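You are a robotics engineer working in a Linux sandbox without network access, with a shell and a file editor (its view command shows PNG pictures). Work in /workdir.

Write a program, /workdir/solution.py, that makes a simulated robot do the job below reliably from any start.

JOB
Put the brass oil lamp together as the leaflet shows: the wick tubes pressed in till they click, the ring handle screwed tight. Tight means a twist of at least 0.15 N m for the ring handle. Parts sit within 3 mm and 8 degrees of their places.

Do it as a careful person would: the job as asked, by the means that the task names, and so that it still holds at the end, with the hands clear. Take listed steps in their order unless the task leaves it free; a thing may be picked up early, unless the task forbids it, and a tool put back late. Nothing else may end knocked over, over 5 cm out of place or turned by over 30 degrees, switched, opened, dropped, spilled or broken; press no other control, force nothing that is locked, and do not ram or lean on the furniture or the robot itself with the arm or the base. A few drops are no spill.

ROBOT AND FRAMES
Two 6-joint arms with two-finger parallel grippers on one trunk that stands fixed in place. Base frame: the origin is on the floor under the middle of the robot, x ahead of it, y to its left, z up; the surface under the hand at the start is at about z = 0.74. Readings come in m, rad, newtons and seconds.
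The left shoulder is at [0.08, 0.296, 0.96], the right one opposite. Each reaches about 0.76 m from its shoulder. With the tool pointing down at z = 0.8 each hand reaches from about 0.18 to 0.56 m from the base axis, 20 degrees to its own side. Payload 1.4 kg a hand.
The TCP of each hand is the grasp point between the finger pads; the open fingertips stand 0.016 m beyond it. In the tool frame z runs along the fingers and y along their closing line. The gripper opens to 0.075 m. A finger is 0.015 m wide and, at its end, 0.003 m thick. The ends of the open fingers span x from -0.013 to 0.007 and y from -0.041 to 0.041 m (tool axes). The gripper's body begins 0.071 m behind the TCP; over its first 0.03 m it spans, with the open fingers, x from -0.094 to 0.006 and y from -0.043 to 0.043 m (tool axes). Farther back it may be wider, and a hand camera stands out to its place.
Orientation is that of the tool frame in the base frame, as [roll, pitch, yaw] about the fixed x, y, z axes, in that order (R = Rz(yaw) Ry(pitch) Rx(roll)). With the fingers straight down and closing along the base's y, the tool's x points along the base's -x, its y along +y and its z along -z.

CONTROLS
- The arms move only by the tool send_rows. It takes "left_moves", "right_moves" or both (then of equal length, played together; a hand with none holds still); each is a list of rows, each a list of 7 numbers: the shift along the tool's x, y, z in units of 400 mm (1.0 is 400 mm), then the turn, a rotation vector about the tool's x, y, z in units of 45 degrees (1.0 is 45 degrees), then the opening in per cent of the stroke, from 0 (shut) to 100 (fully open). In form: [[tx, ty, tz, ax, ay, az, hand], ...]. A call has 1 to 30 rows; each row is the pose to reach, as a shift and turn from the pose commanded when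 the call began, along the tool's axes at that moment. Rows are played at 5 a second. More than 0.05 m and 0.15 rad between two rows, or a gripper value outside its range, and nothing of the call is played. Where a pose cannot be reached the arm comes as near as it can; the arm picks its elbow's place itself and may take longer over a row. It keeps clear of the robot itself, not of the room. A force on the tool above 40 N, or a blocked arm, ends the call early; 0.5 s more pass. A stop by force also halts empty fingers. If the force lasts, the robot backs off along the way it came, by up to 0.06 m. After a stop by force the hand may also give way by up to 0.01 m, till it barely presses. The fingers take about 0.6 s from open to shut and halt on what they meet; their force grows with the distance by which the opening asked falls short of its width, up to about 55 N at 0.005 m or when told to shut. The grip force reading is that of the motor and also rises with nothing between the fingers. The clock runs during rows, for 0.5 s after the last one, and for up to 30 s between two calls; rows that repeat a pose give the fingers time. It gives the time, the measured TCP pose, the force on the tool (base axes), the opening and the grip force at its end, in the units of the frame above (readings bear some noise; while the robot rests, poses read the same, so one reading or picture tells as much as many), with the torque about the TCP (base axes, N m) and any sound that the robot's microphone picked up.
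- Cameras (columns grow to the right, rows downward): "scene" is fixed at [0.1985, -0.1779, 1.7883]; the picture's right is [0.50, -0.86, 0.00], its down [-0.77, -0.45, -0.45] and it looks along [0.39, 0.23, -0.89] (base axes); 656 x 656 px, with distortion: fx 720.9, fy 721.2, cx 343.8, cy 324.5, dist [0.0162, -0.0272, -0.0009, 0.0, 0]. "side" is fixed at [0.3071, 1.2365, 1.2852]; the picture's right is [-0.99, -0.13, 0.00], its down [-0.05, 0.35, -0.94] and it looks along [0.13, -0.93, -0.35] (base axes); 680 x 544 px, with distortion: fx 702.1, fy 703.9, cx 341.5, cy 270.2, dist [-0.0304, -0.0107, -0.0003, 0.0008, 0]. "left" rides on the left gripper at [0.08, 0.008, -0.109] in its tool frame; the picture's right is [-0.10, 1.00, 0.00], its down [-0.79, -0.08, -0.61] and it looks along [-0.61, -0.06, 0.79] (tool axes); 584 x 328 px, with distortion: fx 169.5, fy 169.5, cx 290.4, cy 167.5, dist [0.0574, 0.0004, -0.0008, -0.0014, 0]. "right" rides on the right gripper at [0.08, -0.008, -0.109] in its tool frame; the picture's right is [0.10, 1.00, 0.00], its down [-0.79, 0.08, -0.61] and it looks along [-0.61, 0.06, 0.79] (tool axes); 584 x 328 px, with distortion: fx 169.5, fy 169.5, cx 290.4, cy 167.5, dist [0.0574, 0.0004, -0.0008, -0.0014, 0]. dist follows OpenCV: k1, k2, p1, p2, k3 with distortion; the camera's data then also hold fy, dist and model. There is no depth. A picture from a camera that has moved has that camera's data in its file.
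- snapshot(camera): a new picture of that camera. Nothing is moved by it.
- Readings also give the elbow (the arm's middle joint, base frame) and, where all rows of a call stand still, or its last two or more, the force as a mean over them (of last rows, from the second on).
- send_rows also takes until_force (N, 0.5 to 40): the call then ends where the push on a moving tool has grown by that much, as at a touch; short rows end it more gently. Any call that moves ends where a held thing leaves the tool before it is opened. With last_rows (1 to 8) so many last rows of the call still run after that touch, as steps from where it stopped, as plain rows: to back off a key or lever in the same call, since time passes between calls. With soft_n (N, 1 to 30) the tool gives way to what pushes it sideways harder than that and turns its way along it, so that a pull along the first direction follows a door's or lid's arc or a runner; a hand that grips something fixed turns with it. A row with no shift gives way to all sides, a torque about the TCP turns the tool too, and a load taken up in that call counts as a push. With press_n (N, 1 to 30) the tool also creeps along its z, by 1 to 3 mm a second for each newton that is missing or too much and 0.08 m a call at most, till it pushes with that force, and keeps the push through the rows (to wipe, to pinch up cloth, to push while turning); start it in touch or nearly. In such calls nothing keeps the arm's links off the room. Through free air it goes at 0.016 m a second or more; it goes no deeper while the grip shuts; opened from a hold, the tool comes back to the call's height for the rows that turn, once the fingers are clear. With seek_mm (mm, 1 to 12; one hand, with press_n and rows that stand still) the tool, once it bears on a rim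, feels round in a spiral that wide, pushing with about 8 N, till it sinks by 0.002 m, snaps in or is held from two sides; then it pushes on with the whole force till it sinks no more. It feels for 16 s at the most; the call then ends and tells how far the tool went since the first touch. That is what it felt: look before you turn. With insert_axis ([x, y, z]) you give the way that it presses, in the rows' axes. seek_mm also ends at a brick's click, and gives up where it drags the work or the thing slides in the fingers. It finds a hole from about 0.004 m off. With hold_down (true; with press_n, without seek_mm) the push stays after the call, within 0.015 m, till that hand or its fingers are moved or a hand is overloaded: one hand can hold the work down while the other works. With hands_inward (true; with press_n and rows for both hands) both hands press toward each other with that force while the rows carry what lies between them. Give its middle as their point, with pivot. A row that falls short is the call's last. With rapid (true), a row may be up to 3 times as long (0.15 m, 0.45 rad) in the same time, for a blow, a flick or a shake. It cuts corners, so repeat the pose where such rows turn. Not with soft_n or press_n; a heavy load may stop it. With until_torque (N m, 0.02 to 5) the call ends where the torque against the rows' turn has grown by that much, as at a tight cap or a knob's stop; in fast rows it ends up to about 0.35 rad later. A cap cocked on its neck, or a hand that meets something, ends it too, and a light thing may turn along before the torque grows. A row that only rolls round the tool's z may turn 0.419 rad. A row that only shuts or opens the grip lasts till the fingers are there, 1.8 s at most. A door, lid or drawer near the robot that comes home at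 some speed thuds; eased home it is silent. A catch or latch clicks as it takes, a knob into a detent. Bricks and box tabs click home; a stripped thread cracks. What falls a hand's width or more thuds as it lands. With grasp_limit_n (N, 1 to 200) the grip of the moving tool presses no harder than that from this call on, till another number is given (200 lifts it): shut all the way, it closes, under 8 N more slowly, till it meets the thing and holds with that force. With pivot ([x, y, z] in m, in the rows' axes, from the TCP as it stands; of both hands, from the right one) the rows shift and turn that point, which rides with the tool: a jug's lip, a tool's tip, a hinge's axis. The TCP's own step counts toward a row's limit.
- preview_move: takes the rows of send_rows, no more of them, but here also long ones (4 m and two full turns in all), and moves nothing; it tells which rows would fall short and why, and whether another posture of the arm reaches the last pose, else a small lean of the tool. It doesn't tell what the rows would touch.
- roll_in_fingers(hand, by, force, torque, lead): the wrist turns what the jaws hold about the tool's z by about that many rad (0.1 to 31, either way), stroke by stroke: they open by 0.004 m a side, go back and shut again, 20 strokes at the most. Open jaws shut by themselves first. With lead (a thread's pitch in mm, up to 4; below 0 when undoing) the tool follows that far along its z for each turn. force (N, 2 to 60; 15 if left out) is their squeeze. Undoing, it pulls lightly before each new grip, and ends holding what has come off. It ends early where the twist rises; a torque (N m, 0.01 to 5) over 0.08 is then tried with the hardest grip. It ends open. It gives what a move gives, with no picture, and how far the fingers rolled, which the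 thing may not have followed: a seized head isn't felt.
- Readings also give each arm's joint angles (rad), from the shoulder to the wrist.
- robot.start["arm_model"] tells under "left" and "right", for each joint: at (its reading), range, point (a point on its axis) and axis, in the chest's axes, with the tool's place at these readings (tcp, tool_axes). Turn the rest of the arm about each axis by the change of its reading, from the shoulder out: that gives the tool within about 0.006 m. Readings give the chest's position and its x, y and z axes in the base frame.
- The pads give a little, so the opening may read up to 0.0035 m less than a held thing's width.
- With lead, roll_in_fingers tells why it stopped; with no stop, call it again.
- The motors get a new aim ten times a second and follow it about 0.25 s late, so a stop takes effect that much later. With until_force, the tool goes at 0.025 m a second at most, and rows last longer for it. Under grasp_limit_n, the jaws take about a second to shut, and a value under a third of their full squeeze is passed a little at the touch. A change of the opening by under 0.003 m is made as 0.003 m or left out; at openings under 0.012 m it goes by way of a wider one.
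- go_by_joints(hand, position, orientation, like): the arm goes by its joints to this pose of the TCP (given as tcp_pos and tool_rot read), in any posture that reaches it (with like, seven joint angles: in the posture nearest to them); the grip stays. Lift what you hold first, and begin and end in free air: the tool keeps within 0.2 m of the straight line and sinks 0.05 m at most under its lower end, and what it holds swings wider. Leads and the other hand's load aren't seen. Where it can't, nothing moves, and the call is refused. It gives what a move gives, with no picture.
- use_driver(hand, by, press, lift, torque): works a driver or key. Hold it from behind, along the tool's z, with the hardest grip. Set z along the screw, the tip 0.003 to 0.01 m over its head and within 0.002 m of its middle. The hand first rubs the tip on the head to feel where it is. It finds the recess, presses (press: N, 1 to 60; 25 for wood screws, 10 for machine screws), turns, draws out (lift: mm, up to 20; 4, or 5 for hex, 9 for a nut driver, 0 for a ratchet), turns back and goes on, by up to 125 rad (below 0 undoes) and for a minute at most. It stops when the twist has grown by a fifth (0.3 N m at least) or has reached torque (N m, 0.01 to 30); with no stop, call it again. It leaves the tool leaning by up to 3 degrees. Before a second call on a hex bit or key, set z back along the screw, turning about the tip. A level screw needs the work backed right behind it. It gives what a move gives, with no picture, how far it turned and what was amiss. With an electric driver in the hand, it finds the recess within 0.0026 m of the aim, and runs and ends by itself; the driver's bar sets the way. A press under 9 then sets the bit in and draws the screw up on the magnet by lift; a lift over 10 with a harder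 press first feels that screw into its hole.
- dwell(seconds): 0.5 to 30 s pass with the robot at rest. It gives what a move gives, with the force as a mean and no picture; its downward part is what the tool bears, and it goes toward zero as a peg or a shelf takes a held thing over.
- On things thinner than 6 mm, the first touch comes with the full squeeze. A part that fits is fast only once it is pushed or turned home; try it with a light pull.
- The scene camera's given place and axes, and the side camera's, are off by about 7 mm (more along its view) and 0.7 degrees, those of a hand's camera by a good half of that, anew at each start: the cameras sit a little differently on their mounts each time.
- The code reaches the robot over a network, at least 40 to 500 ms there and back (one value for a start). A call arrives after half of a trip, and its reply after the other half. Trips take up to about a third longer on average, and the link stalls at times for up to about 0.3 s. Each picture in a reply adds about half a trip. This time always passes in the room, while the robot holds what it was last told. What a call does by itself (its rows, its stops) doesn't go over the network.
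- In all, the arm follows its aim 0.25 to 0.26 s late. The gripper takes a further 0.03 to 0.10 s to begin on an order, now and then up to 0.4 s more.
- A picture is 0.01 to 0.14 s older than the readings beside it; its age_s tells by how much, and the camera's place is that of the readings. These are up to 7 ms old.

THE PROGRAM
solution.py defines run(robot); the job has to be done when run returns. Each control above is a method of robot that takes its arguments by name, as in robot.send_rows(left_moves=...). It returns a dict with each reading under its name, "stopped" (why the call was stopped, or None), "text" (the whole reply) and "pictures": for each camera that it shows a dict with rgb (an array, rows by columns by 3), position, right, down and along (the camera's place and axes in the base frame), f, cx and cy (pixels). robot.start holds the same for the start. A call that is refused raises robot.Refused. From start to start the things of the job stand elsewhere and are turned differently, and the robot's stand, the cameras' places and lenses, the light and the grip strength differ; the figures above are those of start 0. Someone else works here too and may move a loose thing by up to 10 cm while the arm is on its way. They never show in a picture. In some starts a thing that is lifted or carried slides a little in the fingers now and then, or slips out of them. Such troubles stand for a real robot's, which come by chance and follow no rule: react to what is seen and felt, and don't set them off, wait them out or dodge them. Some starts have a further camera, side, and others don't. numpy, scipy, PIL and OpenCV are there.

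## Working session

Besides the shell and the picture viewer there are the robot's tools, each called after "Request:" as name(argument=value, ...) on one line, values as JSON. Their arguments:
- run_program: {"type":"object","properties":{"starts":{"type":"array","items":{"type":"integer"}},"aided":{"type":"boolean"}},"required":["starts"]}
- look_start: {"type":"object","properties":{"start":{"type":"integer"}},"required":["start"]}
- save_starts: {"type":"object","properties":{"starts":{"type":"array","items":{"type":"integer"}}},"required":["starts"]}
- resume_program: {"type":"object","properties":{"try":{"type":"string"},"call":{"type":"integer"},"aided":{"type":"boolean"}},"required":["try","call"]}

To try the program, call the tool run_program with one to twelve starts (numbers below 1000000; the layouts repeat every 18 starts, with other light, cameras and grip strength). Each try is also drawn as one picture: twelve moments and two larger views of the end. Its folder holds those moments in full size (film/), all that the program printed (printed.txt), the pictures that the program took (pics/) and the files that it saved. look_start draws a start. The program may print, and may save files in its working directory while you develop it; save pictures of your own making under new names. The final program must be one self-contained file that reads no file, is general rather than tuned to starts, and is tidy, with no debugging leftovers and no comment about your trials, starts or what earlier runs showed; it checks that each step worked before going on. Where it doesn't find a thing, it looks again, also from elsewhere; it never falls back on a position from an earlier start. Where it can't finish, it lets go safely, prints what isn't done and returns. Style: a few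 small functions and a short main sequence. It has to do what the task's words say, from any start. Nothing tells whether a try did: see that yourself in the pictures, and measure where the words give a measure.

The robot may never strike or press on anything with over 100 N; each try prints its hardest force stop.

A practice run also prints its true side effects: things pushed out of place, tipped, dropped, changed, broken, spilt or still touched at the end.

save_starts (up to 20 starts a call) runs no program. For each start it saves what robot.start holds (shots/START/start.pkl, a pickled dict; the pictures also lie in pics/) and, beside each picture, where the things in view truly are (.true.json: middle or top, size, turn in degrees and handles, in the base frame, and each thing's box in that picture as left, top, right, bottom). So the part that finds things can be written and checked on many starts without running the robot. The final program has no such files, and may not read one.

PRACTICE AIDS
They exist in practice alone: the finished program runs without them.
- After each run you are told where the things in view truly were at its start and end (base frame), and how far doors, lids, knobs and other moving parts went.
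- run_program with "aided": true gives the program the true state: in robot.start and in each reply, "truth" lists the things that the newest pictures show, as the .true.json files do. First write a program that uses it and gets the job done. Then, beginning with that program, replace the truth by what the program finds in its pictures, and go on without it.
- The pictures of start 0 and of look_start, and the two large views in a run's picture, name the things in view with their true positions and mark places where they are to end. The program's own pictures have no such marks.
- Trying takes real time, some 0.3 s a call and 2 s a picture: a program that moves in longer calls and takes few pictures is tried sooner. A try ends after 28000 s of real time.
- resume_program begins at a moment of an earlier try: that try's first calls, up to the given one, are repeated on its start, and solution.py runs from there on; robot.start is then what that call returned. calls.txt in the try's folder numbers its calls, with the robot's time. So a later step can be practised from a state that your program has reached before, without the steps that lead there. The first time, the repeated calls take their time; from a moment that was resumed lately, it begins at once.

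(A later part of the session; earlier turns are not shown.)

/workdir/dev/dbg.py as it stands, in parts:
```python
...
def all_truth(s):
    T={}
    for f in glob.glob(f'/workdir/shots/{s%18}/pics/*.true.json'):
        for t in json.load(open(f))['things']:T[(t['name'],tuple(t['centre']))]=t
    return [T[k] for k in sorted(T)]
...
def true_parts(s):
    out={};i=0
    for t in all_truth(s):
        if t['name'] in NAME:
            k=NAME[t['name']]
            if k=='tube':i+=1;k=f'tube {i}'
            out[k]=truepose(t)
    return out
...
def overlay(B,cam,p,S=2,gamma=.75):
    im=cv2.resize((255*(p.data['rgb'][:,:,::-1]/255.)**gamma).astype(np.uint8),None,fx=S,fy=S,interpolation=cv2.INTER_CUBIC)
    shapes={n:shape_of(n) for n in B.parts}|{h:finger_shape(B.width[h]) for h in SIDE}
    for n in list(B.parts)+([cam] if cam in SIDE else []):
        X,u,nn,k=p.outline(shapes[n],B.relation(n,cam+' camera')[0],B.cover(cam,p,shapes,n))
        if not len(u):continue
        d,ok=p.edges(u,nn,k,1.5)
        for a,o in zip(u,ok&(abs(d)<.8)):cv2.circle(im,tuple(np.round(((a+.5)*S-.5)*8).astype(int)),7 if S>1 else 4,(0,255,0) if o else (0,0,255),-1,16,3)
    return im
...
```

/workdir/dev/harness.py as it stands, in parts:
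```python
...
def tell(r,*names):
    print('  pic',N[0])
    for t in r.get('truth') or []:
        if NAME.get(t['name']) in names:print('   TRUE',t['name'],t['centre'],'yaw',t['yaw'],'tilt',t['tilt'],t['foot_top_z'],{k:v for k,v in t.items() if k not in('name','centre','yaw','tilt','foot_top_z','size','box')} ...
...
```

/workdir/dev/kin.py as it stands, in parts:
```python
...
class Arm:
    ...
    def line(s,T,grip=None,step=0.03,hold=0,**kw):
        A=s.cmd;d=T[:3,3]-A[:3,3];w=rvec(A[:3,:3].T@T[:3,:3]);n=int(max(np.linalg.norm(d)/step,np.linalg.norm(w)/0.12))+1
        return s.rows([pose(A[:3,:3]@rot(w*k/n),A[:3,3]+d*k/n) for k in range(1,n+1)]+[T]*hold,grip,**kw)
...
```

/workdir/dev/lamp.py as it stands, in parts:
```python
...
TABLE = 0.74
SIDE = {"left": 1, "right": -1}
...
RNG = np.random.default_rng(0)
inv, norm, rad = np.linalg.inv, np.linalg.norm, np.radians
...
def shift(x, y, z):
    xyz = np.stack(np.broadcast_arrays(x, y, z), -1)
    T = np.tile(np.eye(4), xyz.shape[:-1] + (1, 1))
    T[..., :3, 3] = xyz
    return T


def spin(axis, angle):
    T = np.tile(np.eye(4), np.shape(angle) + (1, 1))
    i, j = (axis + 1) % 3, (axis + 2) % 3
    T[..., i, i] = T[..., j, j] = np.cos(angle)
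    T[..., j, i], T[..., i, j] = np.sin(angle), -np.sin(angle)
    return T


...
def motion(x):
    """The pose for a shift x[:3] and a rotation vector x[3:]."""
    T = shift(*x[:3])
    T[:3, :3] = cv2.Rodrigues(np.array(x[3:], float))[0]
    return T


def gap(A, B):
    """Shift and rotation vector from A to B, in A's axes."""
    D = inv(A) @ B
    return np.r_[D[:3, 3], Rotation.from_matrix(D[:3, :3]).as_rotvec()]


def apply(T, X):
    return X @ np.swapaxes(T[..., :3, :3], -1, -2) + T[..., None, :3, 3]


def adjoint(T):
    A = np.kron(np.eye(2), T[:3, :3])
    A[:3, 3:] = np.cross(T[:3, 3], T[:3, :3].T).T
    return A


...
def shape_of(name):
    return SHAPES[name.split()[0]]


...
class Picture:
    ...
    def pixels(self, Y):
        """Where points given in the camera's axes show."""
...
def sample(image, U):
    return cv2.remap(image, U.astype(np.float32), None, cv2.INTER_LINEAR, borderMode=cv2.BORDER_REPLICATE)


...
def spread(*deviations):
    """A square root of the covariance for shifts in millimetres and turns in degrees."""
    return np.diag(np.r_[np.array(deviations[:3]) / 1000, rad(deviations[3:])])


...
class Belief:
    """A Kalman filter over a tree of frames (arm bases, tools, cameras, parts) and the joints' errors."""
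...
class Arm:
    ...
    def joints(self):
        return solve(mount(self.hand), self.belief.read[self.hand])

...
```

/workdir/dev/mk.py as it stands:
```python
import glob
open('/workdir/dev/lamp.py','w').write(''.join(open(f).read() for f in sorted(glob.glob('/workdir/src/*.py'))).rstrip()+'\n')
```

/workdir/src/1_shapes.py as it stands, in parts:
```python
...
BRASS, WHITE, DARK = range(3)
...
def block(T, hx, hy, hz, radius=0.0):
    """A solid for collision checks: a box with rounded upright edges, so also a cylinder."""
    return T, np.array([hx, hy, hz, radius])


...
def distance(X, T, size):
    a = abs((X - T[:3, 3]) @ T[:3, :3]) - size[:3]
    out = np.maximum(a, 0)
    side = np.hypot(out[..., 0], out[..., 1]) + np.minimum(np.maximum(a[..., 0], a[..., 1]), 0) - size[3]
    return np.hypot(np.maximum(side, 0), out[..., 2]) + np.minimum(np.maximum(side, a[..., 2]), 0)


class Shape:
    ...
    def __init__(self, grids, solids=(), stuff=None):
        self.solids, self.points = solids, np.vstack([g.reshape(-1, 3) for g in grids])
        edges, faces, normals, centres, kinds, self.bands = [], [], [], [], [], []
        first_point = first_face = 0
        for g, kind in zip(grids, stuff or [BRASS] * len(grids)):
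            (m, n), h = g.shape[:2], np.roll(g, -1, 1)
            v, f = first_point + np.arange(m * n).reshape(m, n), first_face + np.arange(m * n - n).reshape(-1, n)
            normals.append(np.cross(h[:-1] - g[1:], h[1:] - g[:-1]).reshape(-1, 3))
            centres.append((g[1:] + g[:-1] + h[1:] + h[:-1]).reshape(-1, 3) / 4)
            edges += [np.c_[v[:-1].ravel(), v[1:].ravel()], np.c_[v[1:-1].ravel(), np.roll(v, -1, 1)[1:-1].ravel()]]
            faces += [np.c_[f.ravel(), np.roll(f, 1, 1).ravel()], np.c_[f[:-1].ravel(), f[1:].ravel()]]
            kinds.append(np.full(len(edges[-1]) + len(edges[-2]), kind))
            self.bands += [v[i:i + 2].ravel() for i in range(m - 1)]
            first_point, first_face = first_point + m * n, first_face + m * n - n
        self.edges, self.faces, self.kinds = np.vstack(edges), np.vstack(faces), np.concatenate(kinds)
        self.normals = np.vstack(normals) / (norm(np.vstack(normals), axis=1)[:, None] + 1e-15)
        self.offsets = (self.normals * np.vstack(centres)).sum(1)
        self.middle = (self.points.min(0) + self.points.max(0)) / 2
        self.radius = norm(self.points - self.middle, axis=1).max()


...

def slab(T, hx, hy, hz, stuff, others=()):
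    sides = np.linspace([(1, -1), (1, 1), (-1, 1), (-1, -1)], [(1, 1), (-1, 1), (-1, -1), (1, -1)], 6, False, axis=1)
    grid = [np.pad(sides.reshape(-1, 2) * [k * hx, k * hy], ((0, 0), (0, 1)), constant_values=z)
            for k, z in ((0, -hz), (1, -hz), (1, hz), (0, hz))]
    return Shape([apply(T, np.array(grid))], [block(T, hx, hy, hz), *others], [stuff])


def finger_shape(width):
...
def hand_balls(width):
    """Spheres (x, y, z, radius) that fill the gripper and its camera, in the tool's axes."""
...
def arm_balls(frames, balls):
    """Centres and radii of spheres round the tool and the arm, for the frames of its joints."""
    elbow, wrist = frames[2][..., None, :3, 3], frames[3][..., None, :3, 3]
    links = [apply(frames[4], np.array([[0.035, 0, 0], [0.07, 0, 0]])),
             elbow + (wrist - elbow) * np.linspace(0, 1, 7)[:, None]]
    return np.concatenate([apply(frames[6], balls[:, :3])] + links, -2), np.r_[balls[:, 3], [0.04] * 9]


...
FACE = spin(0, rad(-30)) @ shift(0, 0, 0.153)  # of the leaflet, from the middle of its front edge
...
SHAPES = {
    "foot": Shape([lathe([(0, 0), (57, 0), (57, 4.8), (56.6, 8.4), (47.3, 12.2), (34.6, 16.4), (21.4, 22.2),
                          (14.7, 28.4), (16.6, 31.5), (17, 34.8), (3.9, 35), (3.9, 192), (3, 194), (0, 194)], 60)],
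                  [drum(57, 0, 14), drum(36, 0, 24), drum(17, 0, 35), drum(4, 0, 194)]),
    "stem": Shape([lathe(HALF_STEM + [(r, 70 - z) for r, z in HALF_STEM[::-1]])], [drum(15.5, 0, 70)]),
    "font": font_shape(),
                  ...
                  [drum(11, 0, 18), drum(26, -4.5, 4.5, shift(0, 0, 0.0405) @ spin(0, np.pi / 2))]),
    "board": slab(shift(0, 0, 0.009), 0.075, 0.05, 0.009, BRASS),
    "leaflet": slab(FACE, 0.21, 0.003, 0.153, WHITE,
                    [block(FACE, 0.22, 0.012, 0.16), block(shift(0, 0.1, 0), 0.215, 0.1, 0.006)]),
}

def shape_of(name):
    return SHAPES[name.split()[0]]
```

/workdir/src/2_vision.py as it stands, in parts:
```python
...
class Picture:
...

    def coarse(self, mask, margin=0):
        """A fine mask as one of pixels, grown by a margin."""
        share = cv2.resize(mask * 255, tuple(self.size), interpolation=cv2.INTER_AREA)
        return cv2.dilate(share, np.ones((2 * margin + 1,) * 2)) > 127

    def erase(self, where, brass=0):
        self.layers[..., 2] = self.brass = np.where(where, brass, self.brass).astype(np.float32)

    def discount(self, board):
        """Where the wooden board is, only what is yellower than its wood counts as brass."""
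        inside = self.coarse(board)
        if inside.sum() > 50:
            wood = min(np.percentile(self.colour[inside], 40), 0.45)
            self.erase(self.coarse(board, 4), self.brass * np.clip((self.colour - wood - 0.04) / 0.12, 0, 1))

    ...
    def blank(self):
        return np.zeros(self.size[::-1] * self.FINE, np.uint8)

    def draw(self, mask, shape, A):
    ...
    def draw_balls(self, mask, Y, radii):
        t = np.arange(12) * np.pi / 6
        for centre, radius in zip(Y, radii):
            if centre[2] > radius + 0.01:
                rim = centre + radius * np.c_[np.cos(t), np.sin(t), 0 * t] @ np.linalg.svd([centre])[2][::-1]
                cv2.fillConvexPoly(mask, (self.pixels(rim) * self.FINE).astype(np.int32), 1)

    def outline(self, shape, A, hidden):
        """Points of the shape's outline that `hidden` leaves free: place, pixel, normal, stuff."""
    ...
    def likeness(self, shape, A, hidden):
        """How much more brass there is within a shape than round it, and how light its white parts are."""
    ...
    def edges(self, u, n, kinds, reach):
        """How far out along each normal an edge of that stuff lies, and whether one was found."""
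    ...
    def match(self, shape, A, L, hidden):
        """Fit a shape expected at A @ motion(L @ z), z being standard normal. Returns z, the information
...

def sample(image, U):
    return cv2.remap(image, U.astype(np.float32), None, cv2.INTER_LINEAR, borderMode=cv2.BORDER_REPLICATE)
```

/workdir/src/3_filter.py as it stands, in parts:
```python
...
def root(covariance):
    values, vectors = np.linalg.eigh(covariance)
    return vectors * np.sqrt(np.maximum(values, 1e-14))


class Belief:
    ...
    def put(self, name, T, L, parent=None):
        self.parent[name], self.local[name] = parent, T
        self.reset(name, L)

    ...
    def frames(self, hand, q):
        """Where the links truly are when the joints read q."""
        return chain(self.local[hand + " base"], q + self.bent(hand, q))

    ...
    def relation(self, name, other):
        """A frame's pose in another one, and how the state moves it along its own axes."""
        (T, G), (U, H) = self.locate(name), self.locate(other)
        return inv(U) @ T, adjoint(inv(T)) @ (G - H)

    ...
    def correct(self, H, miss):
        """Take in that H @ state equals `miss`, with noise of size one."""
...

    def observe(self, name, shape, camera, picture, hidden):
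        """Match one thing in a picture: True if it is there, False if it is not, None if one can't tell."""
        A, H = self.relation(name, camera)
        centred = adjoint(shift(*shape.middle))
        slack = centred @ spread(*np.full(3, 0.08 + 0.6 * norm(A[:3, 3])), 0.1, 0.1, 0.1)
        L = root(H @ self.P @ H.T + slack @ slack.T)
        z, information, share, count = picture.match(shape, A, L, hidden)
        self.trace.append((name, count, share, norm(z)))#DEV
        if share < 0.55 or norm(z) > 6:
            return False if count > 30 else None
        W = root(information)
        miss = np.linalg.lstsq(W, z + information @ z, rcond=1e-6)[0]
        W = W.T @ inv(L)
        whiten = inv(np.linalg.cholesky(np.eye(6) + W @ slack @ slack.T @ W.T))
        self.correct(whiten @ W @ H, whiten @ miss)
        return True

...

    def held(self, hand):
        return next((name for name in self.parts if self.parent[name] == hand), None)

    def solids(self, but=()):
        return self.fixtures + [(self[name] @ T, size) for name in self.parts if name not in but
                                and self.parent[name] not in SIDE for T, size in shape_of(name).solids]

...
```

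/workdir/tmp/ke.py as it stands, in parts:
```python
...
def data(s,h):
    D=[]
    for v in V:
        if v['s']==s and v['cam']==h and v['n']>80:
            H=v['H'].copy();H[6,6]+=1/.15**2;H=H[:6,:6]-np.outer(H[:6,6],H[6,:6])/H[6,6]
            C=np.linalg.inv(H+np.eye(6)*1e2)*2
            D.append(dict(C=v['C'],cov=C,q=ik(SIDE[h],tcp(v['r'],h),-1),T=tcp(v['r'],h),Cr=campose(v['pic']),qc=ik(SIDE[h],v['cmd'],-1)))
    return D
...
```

View /workdir/tmp/a.png

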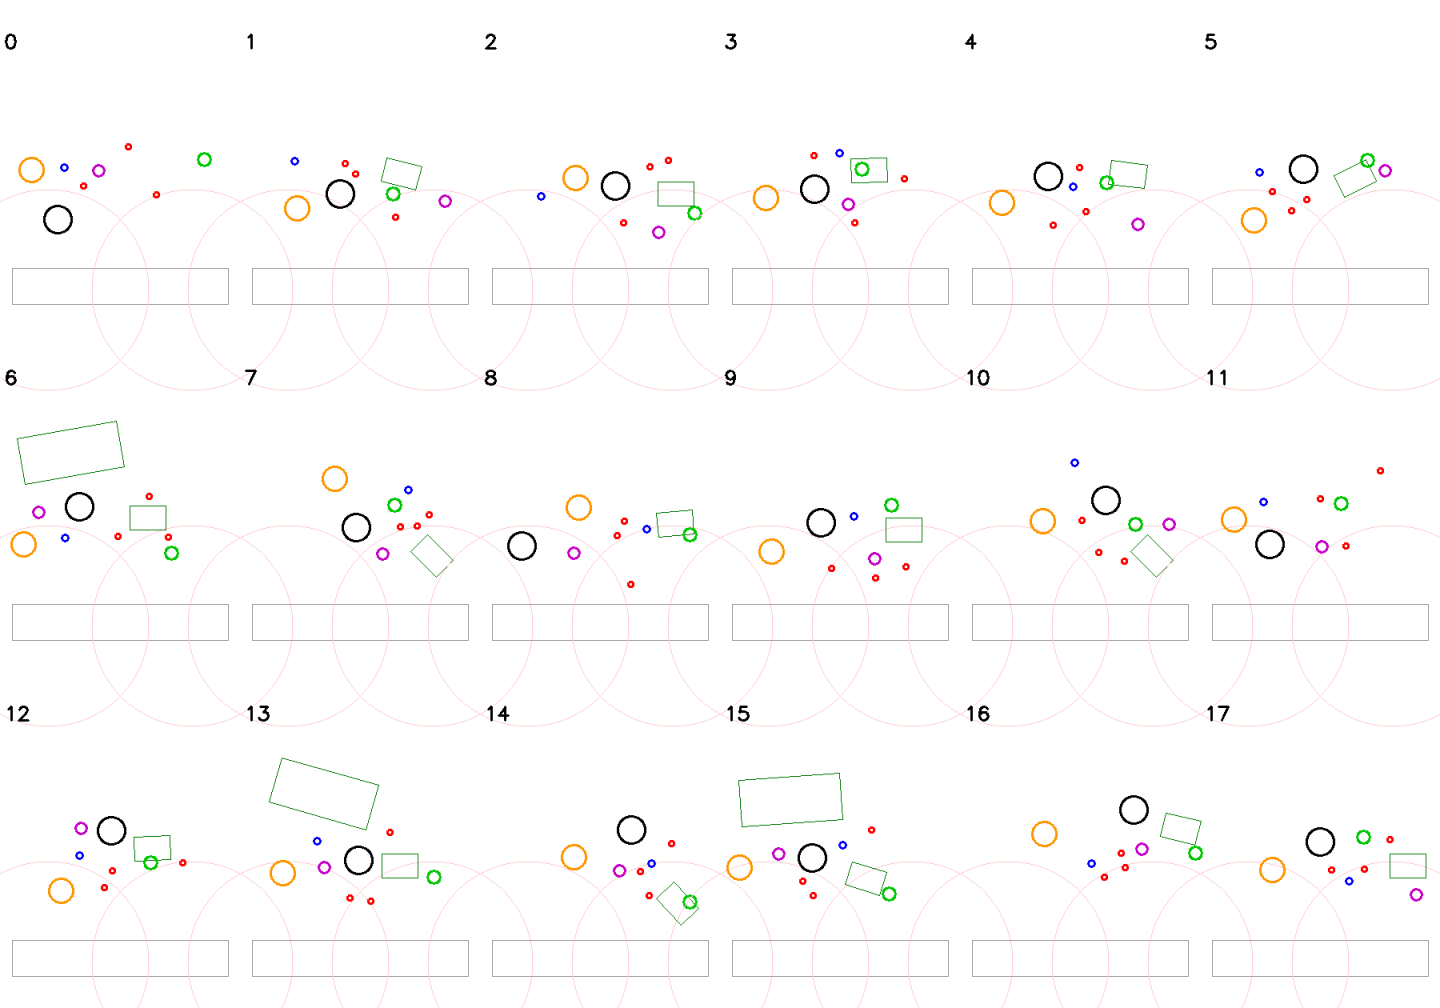

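View /workdir/tmp/b.png

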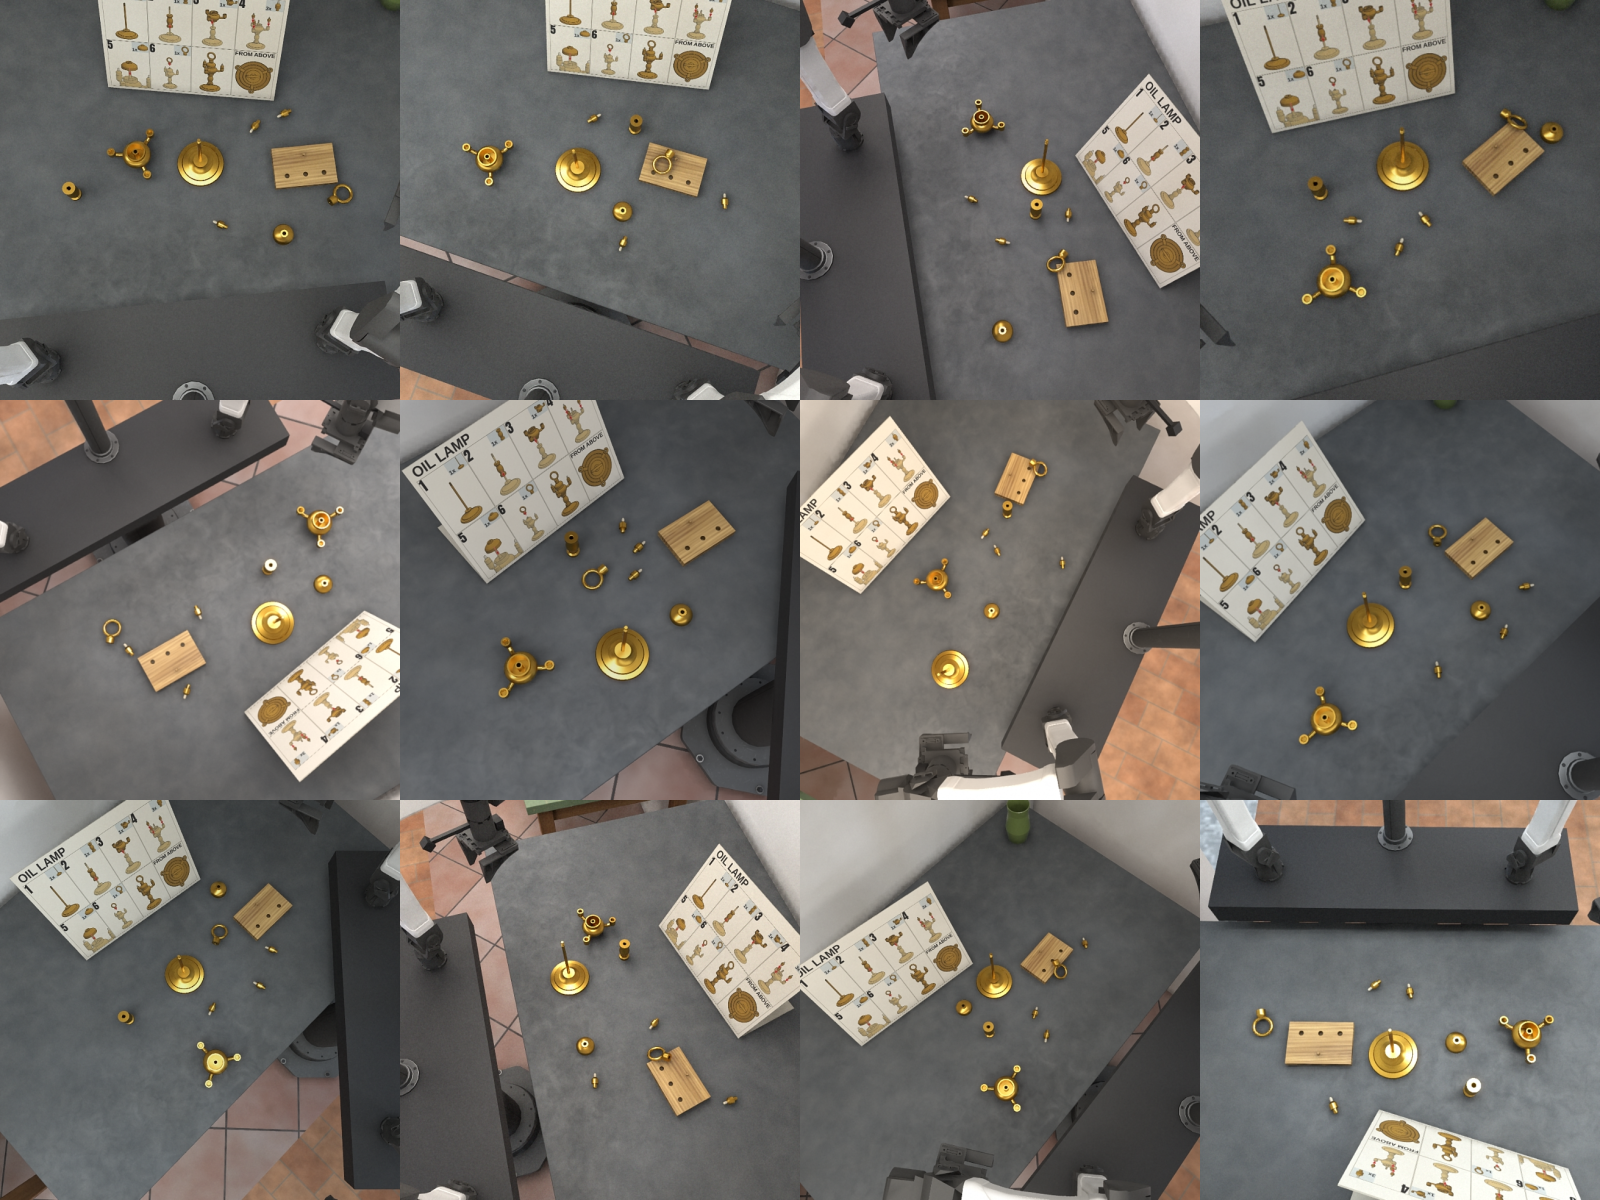

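```bash
cd /workdir; cat > tmp/o1.py <<'E'
import sys;sys.path.insert(0,'dev')
from dbg import *
ims=[];im2=[]
for s in range(38,50):
    L=pickle.load(open(f'runs/022_start{s}/log.pkl','rb'))
    p=Picture([l for l in L if l['cam']=='scene'][0]['data'])
    x,y=np.mgrid[.75:.1:-.003,.55:-.55:-.003]
    U=p.pixels(apply(inv(p.pose),np.stack([x,y,0*x+TABLE],-1)))
    o=cv2.remap(p.rgb,U.astype(np.float32),None,cv2.INTER_LINEAR)
    o=(255*(np.clip(o,0,255)/255)**.7).astype(np.uint8)[:,:,::-1].copy()
    for X in(.2,.25,.3):cv2.line(o,(0,int((.75-X)/.003)),(400,int((.75-X)/.003)),(0,0,255),1) if 0 else [cv2.circle(o,(int((.55-Y)/.003),int((.75-X)/.003)),1,(0,0,255),-1) for Y in np.arange(-.4,.41,.1)]
    ims.append(o)
cv2.imwrite('tmp/a.png',np.vstack([np.hstack(ims[i:i+4]) for i in(0,4,8)]))
E
python tmp/o1.py
```

```text
(no output)
```

View /workdir/tmp/a.png

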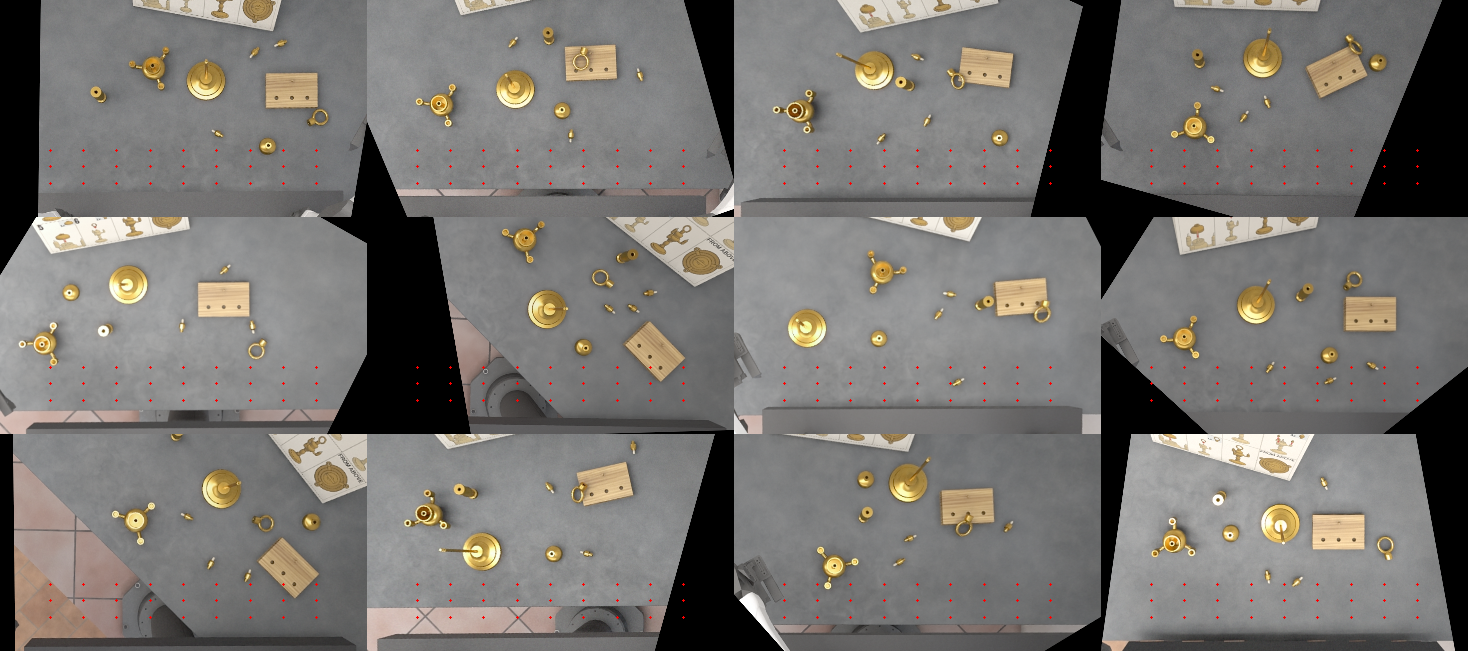

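```bash
cd /workdir; cat > src/4_finding.py <<'E'
# ---------------------------------------------------------------- finding things

def lying(height, tilt, anchor):
    return shift(0, 0, height / 1000) @ spin(0, rad(tilt)) @ shift(0, 0, -anchor / 1000)


RESTS = {  # how a thing rests, the turn after which it looks the same (degrees), the size of its details (mm)
    "leaflet": (np.eye(4), 360, 20),
    "foot": (np.eye(4), 1, 5),
    "board": (np.eye(4), 180, 7),
    "font": (np.eye(4), 120, 4),
    "ring": (lying(11, 98, 8), 360, 3),
    "cover": (np.eye(4), 1, 3),
    "stem": (np.eye(4), 1, 3),
    "tube": (lying(9, 90, 17), 360, 2.5),
}
TUBES = ["tube 1", "tube 2", "tube 3"]
THINGS = [*RESTS][:-1] + TUBES


def doubt(name, T, far, turn):
    """How far a resting thing may be from the pose T, in its own axes: it stays on what it rests on."""
    centre = inv(T) @ shift(*apply(T, shape_of(name).middle[None])[0])
    loose = spread(far, far, far, turn, turn, turn) if name == "ring" else spread(far, far, 0.2, 0.1, 0.1, turn)
    return adjoint(centre) @ loose


def grid(step):
    x, y = np.mgrid[0.15:1.0:step, -0.7:0.7:step]
    return np.stack([x, y, np.full_like(x, TABLE)], -1)


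def guesses(name, picture, view, floor):
    """Poses at which a thing's outline runs round its stuff, the best first."""
    shape, (rest, period, detail) = shape_of(name), RESTS[kind(name)]
    layer = picture.paper() if name == "leaflet" else picture.brass
    places = floor(grid(detail / 1000).reshape(-1, 3))
    heart = shape.middle * [0, 0, 0.3] if name != "leaflet" else shape.middle * 0.3
    poses, scores = [], []
    for turn in spin(2, np.linspace(0, rad(period), int(period * shape.radius * 13 / detail) + 1, False)):
        U = picture.pixels(apply(view, places + apply(turn @ rest, heart[None])))
        spots = places[sample(layer, U[None].reshape(len(U), 1, 2))[:, 0] > 0.4] if len(U) < 32000 else None
    return poses
E
grep -n "BORDER_REPLICATE" src/*.py; python - <<'E'
import cv2;print(cv2.__version__)
E
```

```text
src/2_vision.py:169:    return cv2.remap(image, U.astype(np.float32), None, cv2.INTER_LINEAR, borderMode=cv2.BORDER_REPLICATE)
4.12.0
```

```bash
cd /workdir; cat > src/4_finding.py <<'E'
# ---------------------------------------------------------------- finding things

def lying(height, tilt, anchor):
    return shift(0, 0, height / 1000) @ spin(0, rad(tilt)) @ shift(0, 0, -anchor / 1000)


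RESTS = {  # how a thing rests, the turn after which it looks the same (degrees), the size of its details (mm)
    "leaflet": (np.eye(4), 360, 15),
    "foot": (np.eye(4), 0, 5),
    "board": (np.eye(4), 180, 7),
    "font": (np.eye(4), 120, 4),
    "ring": (lying(11, 98, 8), 360, 3),
    "cover": (np.eye(4), 0, 3),
    "stem": (np.eye(4), 0, 3),
    "tube": (lying(9, 90, 17), 360, 2.5),
}
TUBES = ["tube 1", "tube 2", "tube 3"]
THINGS = [*RESTS][:-1] + TUBES


def middle(name, T):
    return apply(T, shape_of(name).middle[None])[..., 0, :]


def doubt(name, T, far, turn):
    """How far (mm, degrees) a resting thing may be from the pose T, in its own axes. Only the ring can lean."""
    loose = spread(far, far, far, turn, turn, turn) if name == "ring" else spread(far, far, 0.2, 0.1, 0.1, turn)
    return adjoint(inv(T) @ shift(*middle(name, T))) @ loose


def variants(name, T):
    """The poses that are easily taken for T."""
    turns = {"tube": spin(0, rad([0, 180])),
             "ring": [spin(2, rad(roll)) @ spin(0, rad(tilt)) for roll in range(-60, 91, 30) for tilt in (-20, 0, 20)]}
    centre = shift(0, 0, 0.015 if kind(name) == "tube" else 0.031)
    return T @ centre @ np.array(turns.get(kind(name), [np.eye(4)])) @ inv(centre)


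def refit(belief, name, camera, picture, poses):
    """The best fit of a thing near any of these poses, and its score."""
    shape, view, best = shape_of(name), inv(belief[camera + " camera"]), (0, poses[0])
    hidden = belief.cover(camera, picture, name)
    for T in poses:
        L = doubt(name, T, 4, 11)
        z, _, share, _ = picture.match(shape, view @ T, L, hidden)
        T = T @ motion(L @ z)
        best = max(best, ((share + picture.likeness(shape, view @ T, hidden)) / 2, T), key=lambda fit: fit[0])
    return best


def table_grid(step):
    x, y = np.mgrid[0.15:1.0:step, -0.7:0.7:step]
    return np.stack([x, y, np.full_like(x, TABLE)], -1)


def guesses(belief, name, camera, picture):
    """Scores and poses at which a resting thing's outline runs round its stuff: the best three."""
    shape, (rest, period, detail), eye = shape_of(name), RESTS[kind(name)], belief[camera + " camera"]
    far = (eye[2, 3] - TABLE) / max(-eye[2, 2], 0.5)
    ahead, reach = shift(*(eye[:2, 3] + far * eye[:2, 2]), TABLE), detail / 1000 * picture.data["f"] / far
    layer = cv2.GaussianBlur(picture.paper() if name == "leaflet" else picture.brass, (0, 0), 0.5 * reach)
    places = table_grid(detail / 1000).reshape(-1, 3)
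    if "board" in belief.parts:
        places[distance(places, belief["board"] @ BOARD[0], BOARD[1]) <= 0.001, 2] += 2 * BOARD[1][2]
    places, found = places[lookup(layer, picture.pixels(apply(inv(eye), places))) > 0.15], []
    for turn in spin(2, np.linspace(0, rad(period), int(12 * period * shape.radius / detail) + 1, False)) @ rest:
        X, _, n, _ = picture.outline(shape, inv(eye) @ ahead @ turn, picture.blank())
        some = RNG.permutation(len(X))[:80]
        U = picture.pixels(apply(inv(eye), places[:, None] + apply(turn, X[some])))
        scores = (lookup(layer, U - 0.7 * reach * n[some]) - lookup(layer, U + 0.7 * reach * n[some])).sum(1) / 80
        found += [(scores[k], shift(*places[k]) @ turn) for k in np.argsort(-scores)[:60]]
    best = []
    for score, T in sorted(found, key=lambda guess: -guess[0]):
        if len(best) < 3 and all(norm(middle(name, T) - middle(name, U)) > 0.02 for _, U in best):
            best.append((score, T))
    return best


def find(belief, name, camera, picture):
    """Search the whole picture for a thing, and take it in if it is there."""
    fits = guesses(belief, name, camera, picture)
    if name != "leaflet":
        fits = [refit(belief, name, camera, picture, variants(name, T)) for score, T in fits if score > 0.6 * fits[0][0]]
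    score, T = max(fits, key=lambda fit: fit[0], default=(0, None))
    belief.trace.append((name, 1, score, 0))#DEV
    if score < (0.2 if name == "leaflet" else 0.5):
        return
    belief.add(name, T, doubt(name, T, 20, 8))
    if name != "leaflet":
        belief.observe(name, camera, picture)


def survey(belief, camera, picture):
    """Search a picture for all things that are not known; what is known is wiped out of it."""
    view = inv(belief[camera + " camera"])
    for name in sorted(THINGS, key=lambda name: name not in belief.parts):
        if name not in belief.parts:
            find(belief, name, camera, picture)
        if name in belief.parts:
            mask = picture.draw(picture.blank(), shape_of(name), inv(belief[camera + " camera"]) @ belief[name])
            picture.discount(mask) if name == "board" else picture.erase(picture.coarse(mask, 2))
E
python - <<'E'
import re
p='src/1_shapes.py';s=open(p).read()
s=s.replace('''def slab(T, hx, hy, hz, stuff, others=()):''','''def slab(T, hx, hy, hz, others=()):''').replace("[block(T, hx, hy, hz), *others], [stuff])","[block(T, hx, hy, hz), *others])")
s=s.replace("0.075, 0.05, 0.009, BRASS),","0.075, 0.05, 0.009),").replace('''slab(FACE, 0.21, 0.003, 0.153, WHITE,
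''','''slab(FACE, 0.21, 0.003, 0.153,
''')
s=s.replace('''}


def shape_of(name):
    return SHAPES[name.split()[0]]
''','''}
BOARD = SHAPES["board"].solids[0]


def kind(name):
    return name.split()[0]


def shape_of(name):
    return SHAPES[kind(name)]
''')
s=s.replace("for g, kind in zip(grids, stuff or","for g, made in zip(grids, stuff or").replace("len(edges[-2]), kind))","len(edges[-2]), made))")
open(p,'w').write(s)
p='src/2_vision.py';s=open(p).read()
s=s.replace('''    def coarse(self''','''    def paper(self):
        """Where there is something light that is printed on."""
        light = ((self.light > 1.45 * np.percentile(self.light, 35)) & (self.colour < 0.2)).astype(np.float32)
        sheet = cv2.morphologyEx(light, cv2.MORPH_CLOSE, cv2.getStructuringElement(cv2.MORPH_ELLIPSE, (61, 61)))
        return sheet * np.clip(cv2.blur((sheet - light) * self.brass, (121, 121)) * 50, 0, 1)

    def coarse(self''')
s=s.replace('''def sample(image, U):''','''def lookup(image, U):
    """The nearest pixels; nought outside the picture."""
    cell = np.clip(U + 1.5, 0, np.array(image.shape[::-1]) + 1).astype(int)
    return np.pad(image, 1)[cell[..., 1], cell[..., 0]]


def sample(image, U):''')
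open(p,'w').write(s)
p='src/3_filter.py';s=open(p).read()
a=s.index("    def observe(");b=s.index("    def held(")
s=s[:a]+'''    def add(self, name, T, L):
        self.put(name, T, L)
        self.parts.append(name)

    def shape(self, name):
        return finger_shape(self.width[name]) if name in SIDE else shape_of(name)

    def cover(self, camera, picture, but):
        """A mask of what the arms and the other parts cover in a picture."""
        mask, view = picture.blank(), inv(self[camera + " camera"])
        for name in {*self.parts, *SIDE} - {but, "board", "leaflet"}:
            picture.draw(mask, self.shape(name), view @ self[name])
        for hand in SIDE.keys() - {camera}:
            centres, radii = arm_balls(self.frames(hand, self.joints[hand]), hand_balls(0)[-7:])
            picture.draw_balls(mask, apply(view, centres), radii + 0.005)
        return mask

    def observe(self, name, camera, picture):
        """Match one thing in a picture: True if it is there, False if it is not, None if one can't tell."""
        (A, H), shape = self.relation(name, camera + " camera"), self.shape(name)
        slack = adjoint(shift(*shape.middle)) @ spread(*np.full(3, 0.08 + 0.6 * norm(A[:3, 3])), 0.1, 0.1, 0.1)
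        L = root(H @ self.P @ H.T + slack @ slack.T)
        z, information, share, count = picture.match(shape, A, L, self.cover(camera, picture, name))
        self.trace.append((name, count, share, norm(z)))#DEV
        if share < 0.55 or norm(z) > 6:
            return False if count > 30 else None
        W = root(information)
        miss = np.linalg.lstsq(W, z + information @ z, rcond=1e-6)[0]
        W = W.T @ inv(L)
        whiten = inv(np.linalg.cholesky(np.eye(6) + W @ slack @ slack.T @ W.T))
        self.correct(whiten @ W @ H, whiten @ miss)
        return True

    def take_in(self, camera, picture):
        """Match the fingers and then the things, those that look largest first. Returns the verdicts."""
        eye, verdicts = camera + " camera", {}
        if camera in SIDE:
            self.read[camera] = picture.pose @ inv(self.given[camera])
            if not self.held(camera):
                self.observe(camera, camera, picture)
        places = {name: middle(name, self.relation(name, eye)[0]) for name in self.parts if name != "leaflet"}
        for name in sorted(places, key=lambda name: (name != "board") * norm(places[name]) / shape_of(name).radius):
            if places[name][2] > 0.3 * norm(places[name]):
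                verdicts[name] = self.observe(name, camera, picture)
            if name == "board":
                picture.discount(picture.draw(picture.blank(), shape_of(name), self.relation(name, eye)[0]))
        return verdicts

'''+s[b:]
open(p,'w').write(s)
p='dev/dbg.py';s=open(p).read()
s=s.replace("B.cover(cam,p,shapes,n)","B.cover(cam,p,n)")
open(p,'w').write(s)
E
python dev/mk.py; python - <<'E'
import pickle
d=pickle.load(open('/workdir/runs/022_start38/parked.pkl','rb'));print(type(d),list(d)[:30] if isinstance(d,dict) else len(d))
E
```

```text
<class 'dict'> ['stopped', 'text', 'time', 'left_tcp_pos', 'left_tool_rot', 'left_wrist_force', 'left_moment', 'left_grip_width', 'left_grasp_force', 'left_joint angles', 'left_elbow', 'right_tcp_pos', 'right_tool_rot', 'right_wrist_force', 'right_moment', 'right_grip_width', 'right_grasp_force', 'right_joint angles', 'right_elbow', "right joints allow a turn about the tool's z of", 'chest position', 'chest axes', 'pictures']
```

```bash
cd /workdir; cat > dev/data.py <<'E'
from dbg import *
def readings(s):
    if s<38:return pickle.load(open(f'/workdir/shots/{s}/start.pkl','rb'))
    r=pickle.load(open(f'/workdir/runs/022_start{s}/parked.pkl','rb'));L=pickle.load(open(f'/workdir/runs/022_start{s}/log.pkl','rb'))
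    r['pictures']={l['cam']:l['data'] for l in L[:3]};return r
def compare(B,s):
    T=true_parts(s);out=[]
    for n in THINGS:
        if n not in B.parts:out.append(n+':MISSING');continue
        if n in('leaflet','board'):
            t=[t for t in all_truth(s) if n in t['name']]
            if t:
                c=B[n]@[0,.0965*(n=='leaflet'),0,1];a=(np.degrees(np.arctan2(B[n][1,0],B[n][0,0]))-t[0]['yaw']+90)%180-90
                out.append('%s:%d/%d'%(n[:2],norm(c[:2]-t[0]['centre'][:2])*1000,a))
            continue
        d,k=min((norm(middle(n,B[n])-middle(n,T[k])),k) for k in T if kind(k)==kind(n))
        a=np.degrees(np.arccos(np.clip(B[n][:3,2]@T[k][:3,2],-1,1)))
        if n=='font':a=(np.degrees(gap(B[n],T[k])[5])+60)%120-60
        out.append('%s:%d/%d%s'%(n[:2],d*1000,a,'!!!' if d>.035 or abs(a)>20 else ''))
    return ' '.join(out)
def outline_all(B,cam,p,im):
    for n in B.parts:
        m=p.coarse(p.draw(p.blank(),shape_of(n),B.relation(n,cam+' camera')[0])).astype(np.uint8)
        cv2.drawContours(im,cv2.findContours(m,cv2.RETR_LIST,cv2.CHAIN_APPROX_NONE)[0],-1,(255,0,255),1)
    return im
E
cat > tmp/d1.py <<'E'
import sys,time;sys.path.insert(0,'dev')
from data import *
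ims=[]
for s in map(int,sys.argv[1:]):
    r=readings(s);B=Belief(r);t=time.time();p=Picture(r['pictures']['scene'])
    survey(B,'scene',p)
    print(s,'%.0fs'%(time.time()-t),compare(B,s),'|',' '.join('%.2f'%sh for n,c,sh,z in B.trace if c==1),flush=True)
    ims.append(cv2.resize(outline_all(B,'scene',p,p.data['rgb'][:,:,::-1].copy()),(400,400),interpolation=cv2.INTER_AREA))
ims+=[0*ims[0]]*(-len(ims)%4)
cv2.imwrite('tmp/a%s.png'%sys.argv[1],np.vstack([np.hstack(ims[i:i+4]) for i in range(0,len(ims),4)]))
E
export OMP_NUM_THREADS=1 OPENBLAS_NUM_THREADS=1; python tmp/d1.py 38 39 40 41 42 43 > tmp/o1.txt & python tmp/d1.py 44 45 46 47 48 49; wait; cat tmp/o1.txt
```

```text
44 3s fo:27/0 bo:26/0 fo:51/0!!! ri:28/5 co:24/0 st:26/0 tu:25/8 tu:24/11 tu:24/2 | 0.45 0.89 0.85 0.82 0.80 0.88 0.92 0.77 0.77 0.73
45 3s fo:5/0 bo:3/0 fo:35/0!!! ri:22/2 co:5/0 st:4/0 tu:5/2 tu:4/3 tu:5/12 | 0.52 0.81 0.89 0.82 0.93 0.98 0.96 0.77 0.70 0.65
46 5s fo:8/0 bo:7/0 fo:6/0 ri:9/1 co:8/0 st:11/0 tu:7/1 tu:4/11 tu:4/4 | 0.50 0.99 0.93 0.87 0.93 0.98 0.94 0.88 0.76 0.70
47 4s fo:6/0 fo:17/0 ri:5/9 co:3/0 st:6/0 tu:5/2 tu:3/0 tu:3/2 | 0.45 0.87 0.80 0.92 0.80 0.93 0.94 0.97 0.90 0.82
48 5s fo:10/0 bo:11/0 fo:26/0 ri:12/8 co:7/0 st:6/0 tu:11/7 tu:6/2 tu:4/2 | 0.46 0.88 0.84 0.85 0.82 0.95 0.93 0.93 0.91 0.88
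49 3s le:129/19 fo:8/0 bo:5/0 fo:20/0 ri:5/27!!! co:10/0 st:11/0 tu:9/0 tu:7/8 tu:6/4 | 0.36 0.92 0.81 0.85 0.85 0.89 0.65 0.83 0.80 0.77
38 3s fo:6/0 bo:8/0 fo:7/0 ri:24/6 co:4/0 st:8/0 tu:4/1 tu:9/3 tu:9/2 | 0.40 0.86 0.85 0.89 0.90 0.99 0.96 0.93 0.86 0.81
39 3s fo:2/0 bo:1/0 fo:30/0 ri:4/11 co:1/0 st:2/0 tu:1/1 tu:0/0 tu:2/8 | 0.49 0.88 0.89 0.88 0.71 0.96 0.91 0.93 0.87 0.80
40 3s fo:7/0 bo:10/0 fo:21/0 ri:11/2 co:9/0 st:7/0 tu:8/4 tu:7/2 tu:6/1 | 0.42 0.87 0.90 0.86 0.80 0.91 0.96 0.94 0.86 0.81
41 4s fo:9/0 bo:7/0 fo:8/0 ri:12/6 co:8/0 st:11/0 tu:7/6 tu:6/9 tu:7/7 | 0.40 0.94 0.83 0.83 0.82 0.96 0.90 0.86 0.78 0.75
42 3s le:11/3 fo:7/0 bo:4/0 fo:35/0!!! ri:28/5 co:9/0 stem:MISSING tu:4/6 tu:5/0 tu:5/8 | 0.59 0.92 0.94 0.78 0.83 0.89 0.38 0.89 0.86 0.78
43 3s fo:2/0 bo:3/0 fo:6/0 ri:6/15 co:1/0 st:5/0 tu:2/0 tu:4/0 tu:3/5 | 0.48 0.89 0.95 0.87 0.89 0.99 0.90 0.87 0.83 0.84
```

```bash
cd /workdir; python - <<'E'
import cv2,numpy as np
a=cv2.imread('tmp/a38.png');b=cv2.imread('tmp/a44.png')
cv2.imwrite('tmp/a.png',np.vstack([a[:400],np.hstack([a[400:,:800],b[400:,:800]]),b[:400]]))
E
```

```text
(no output)
```

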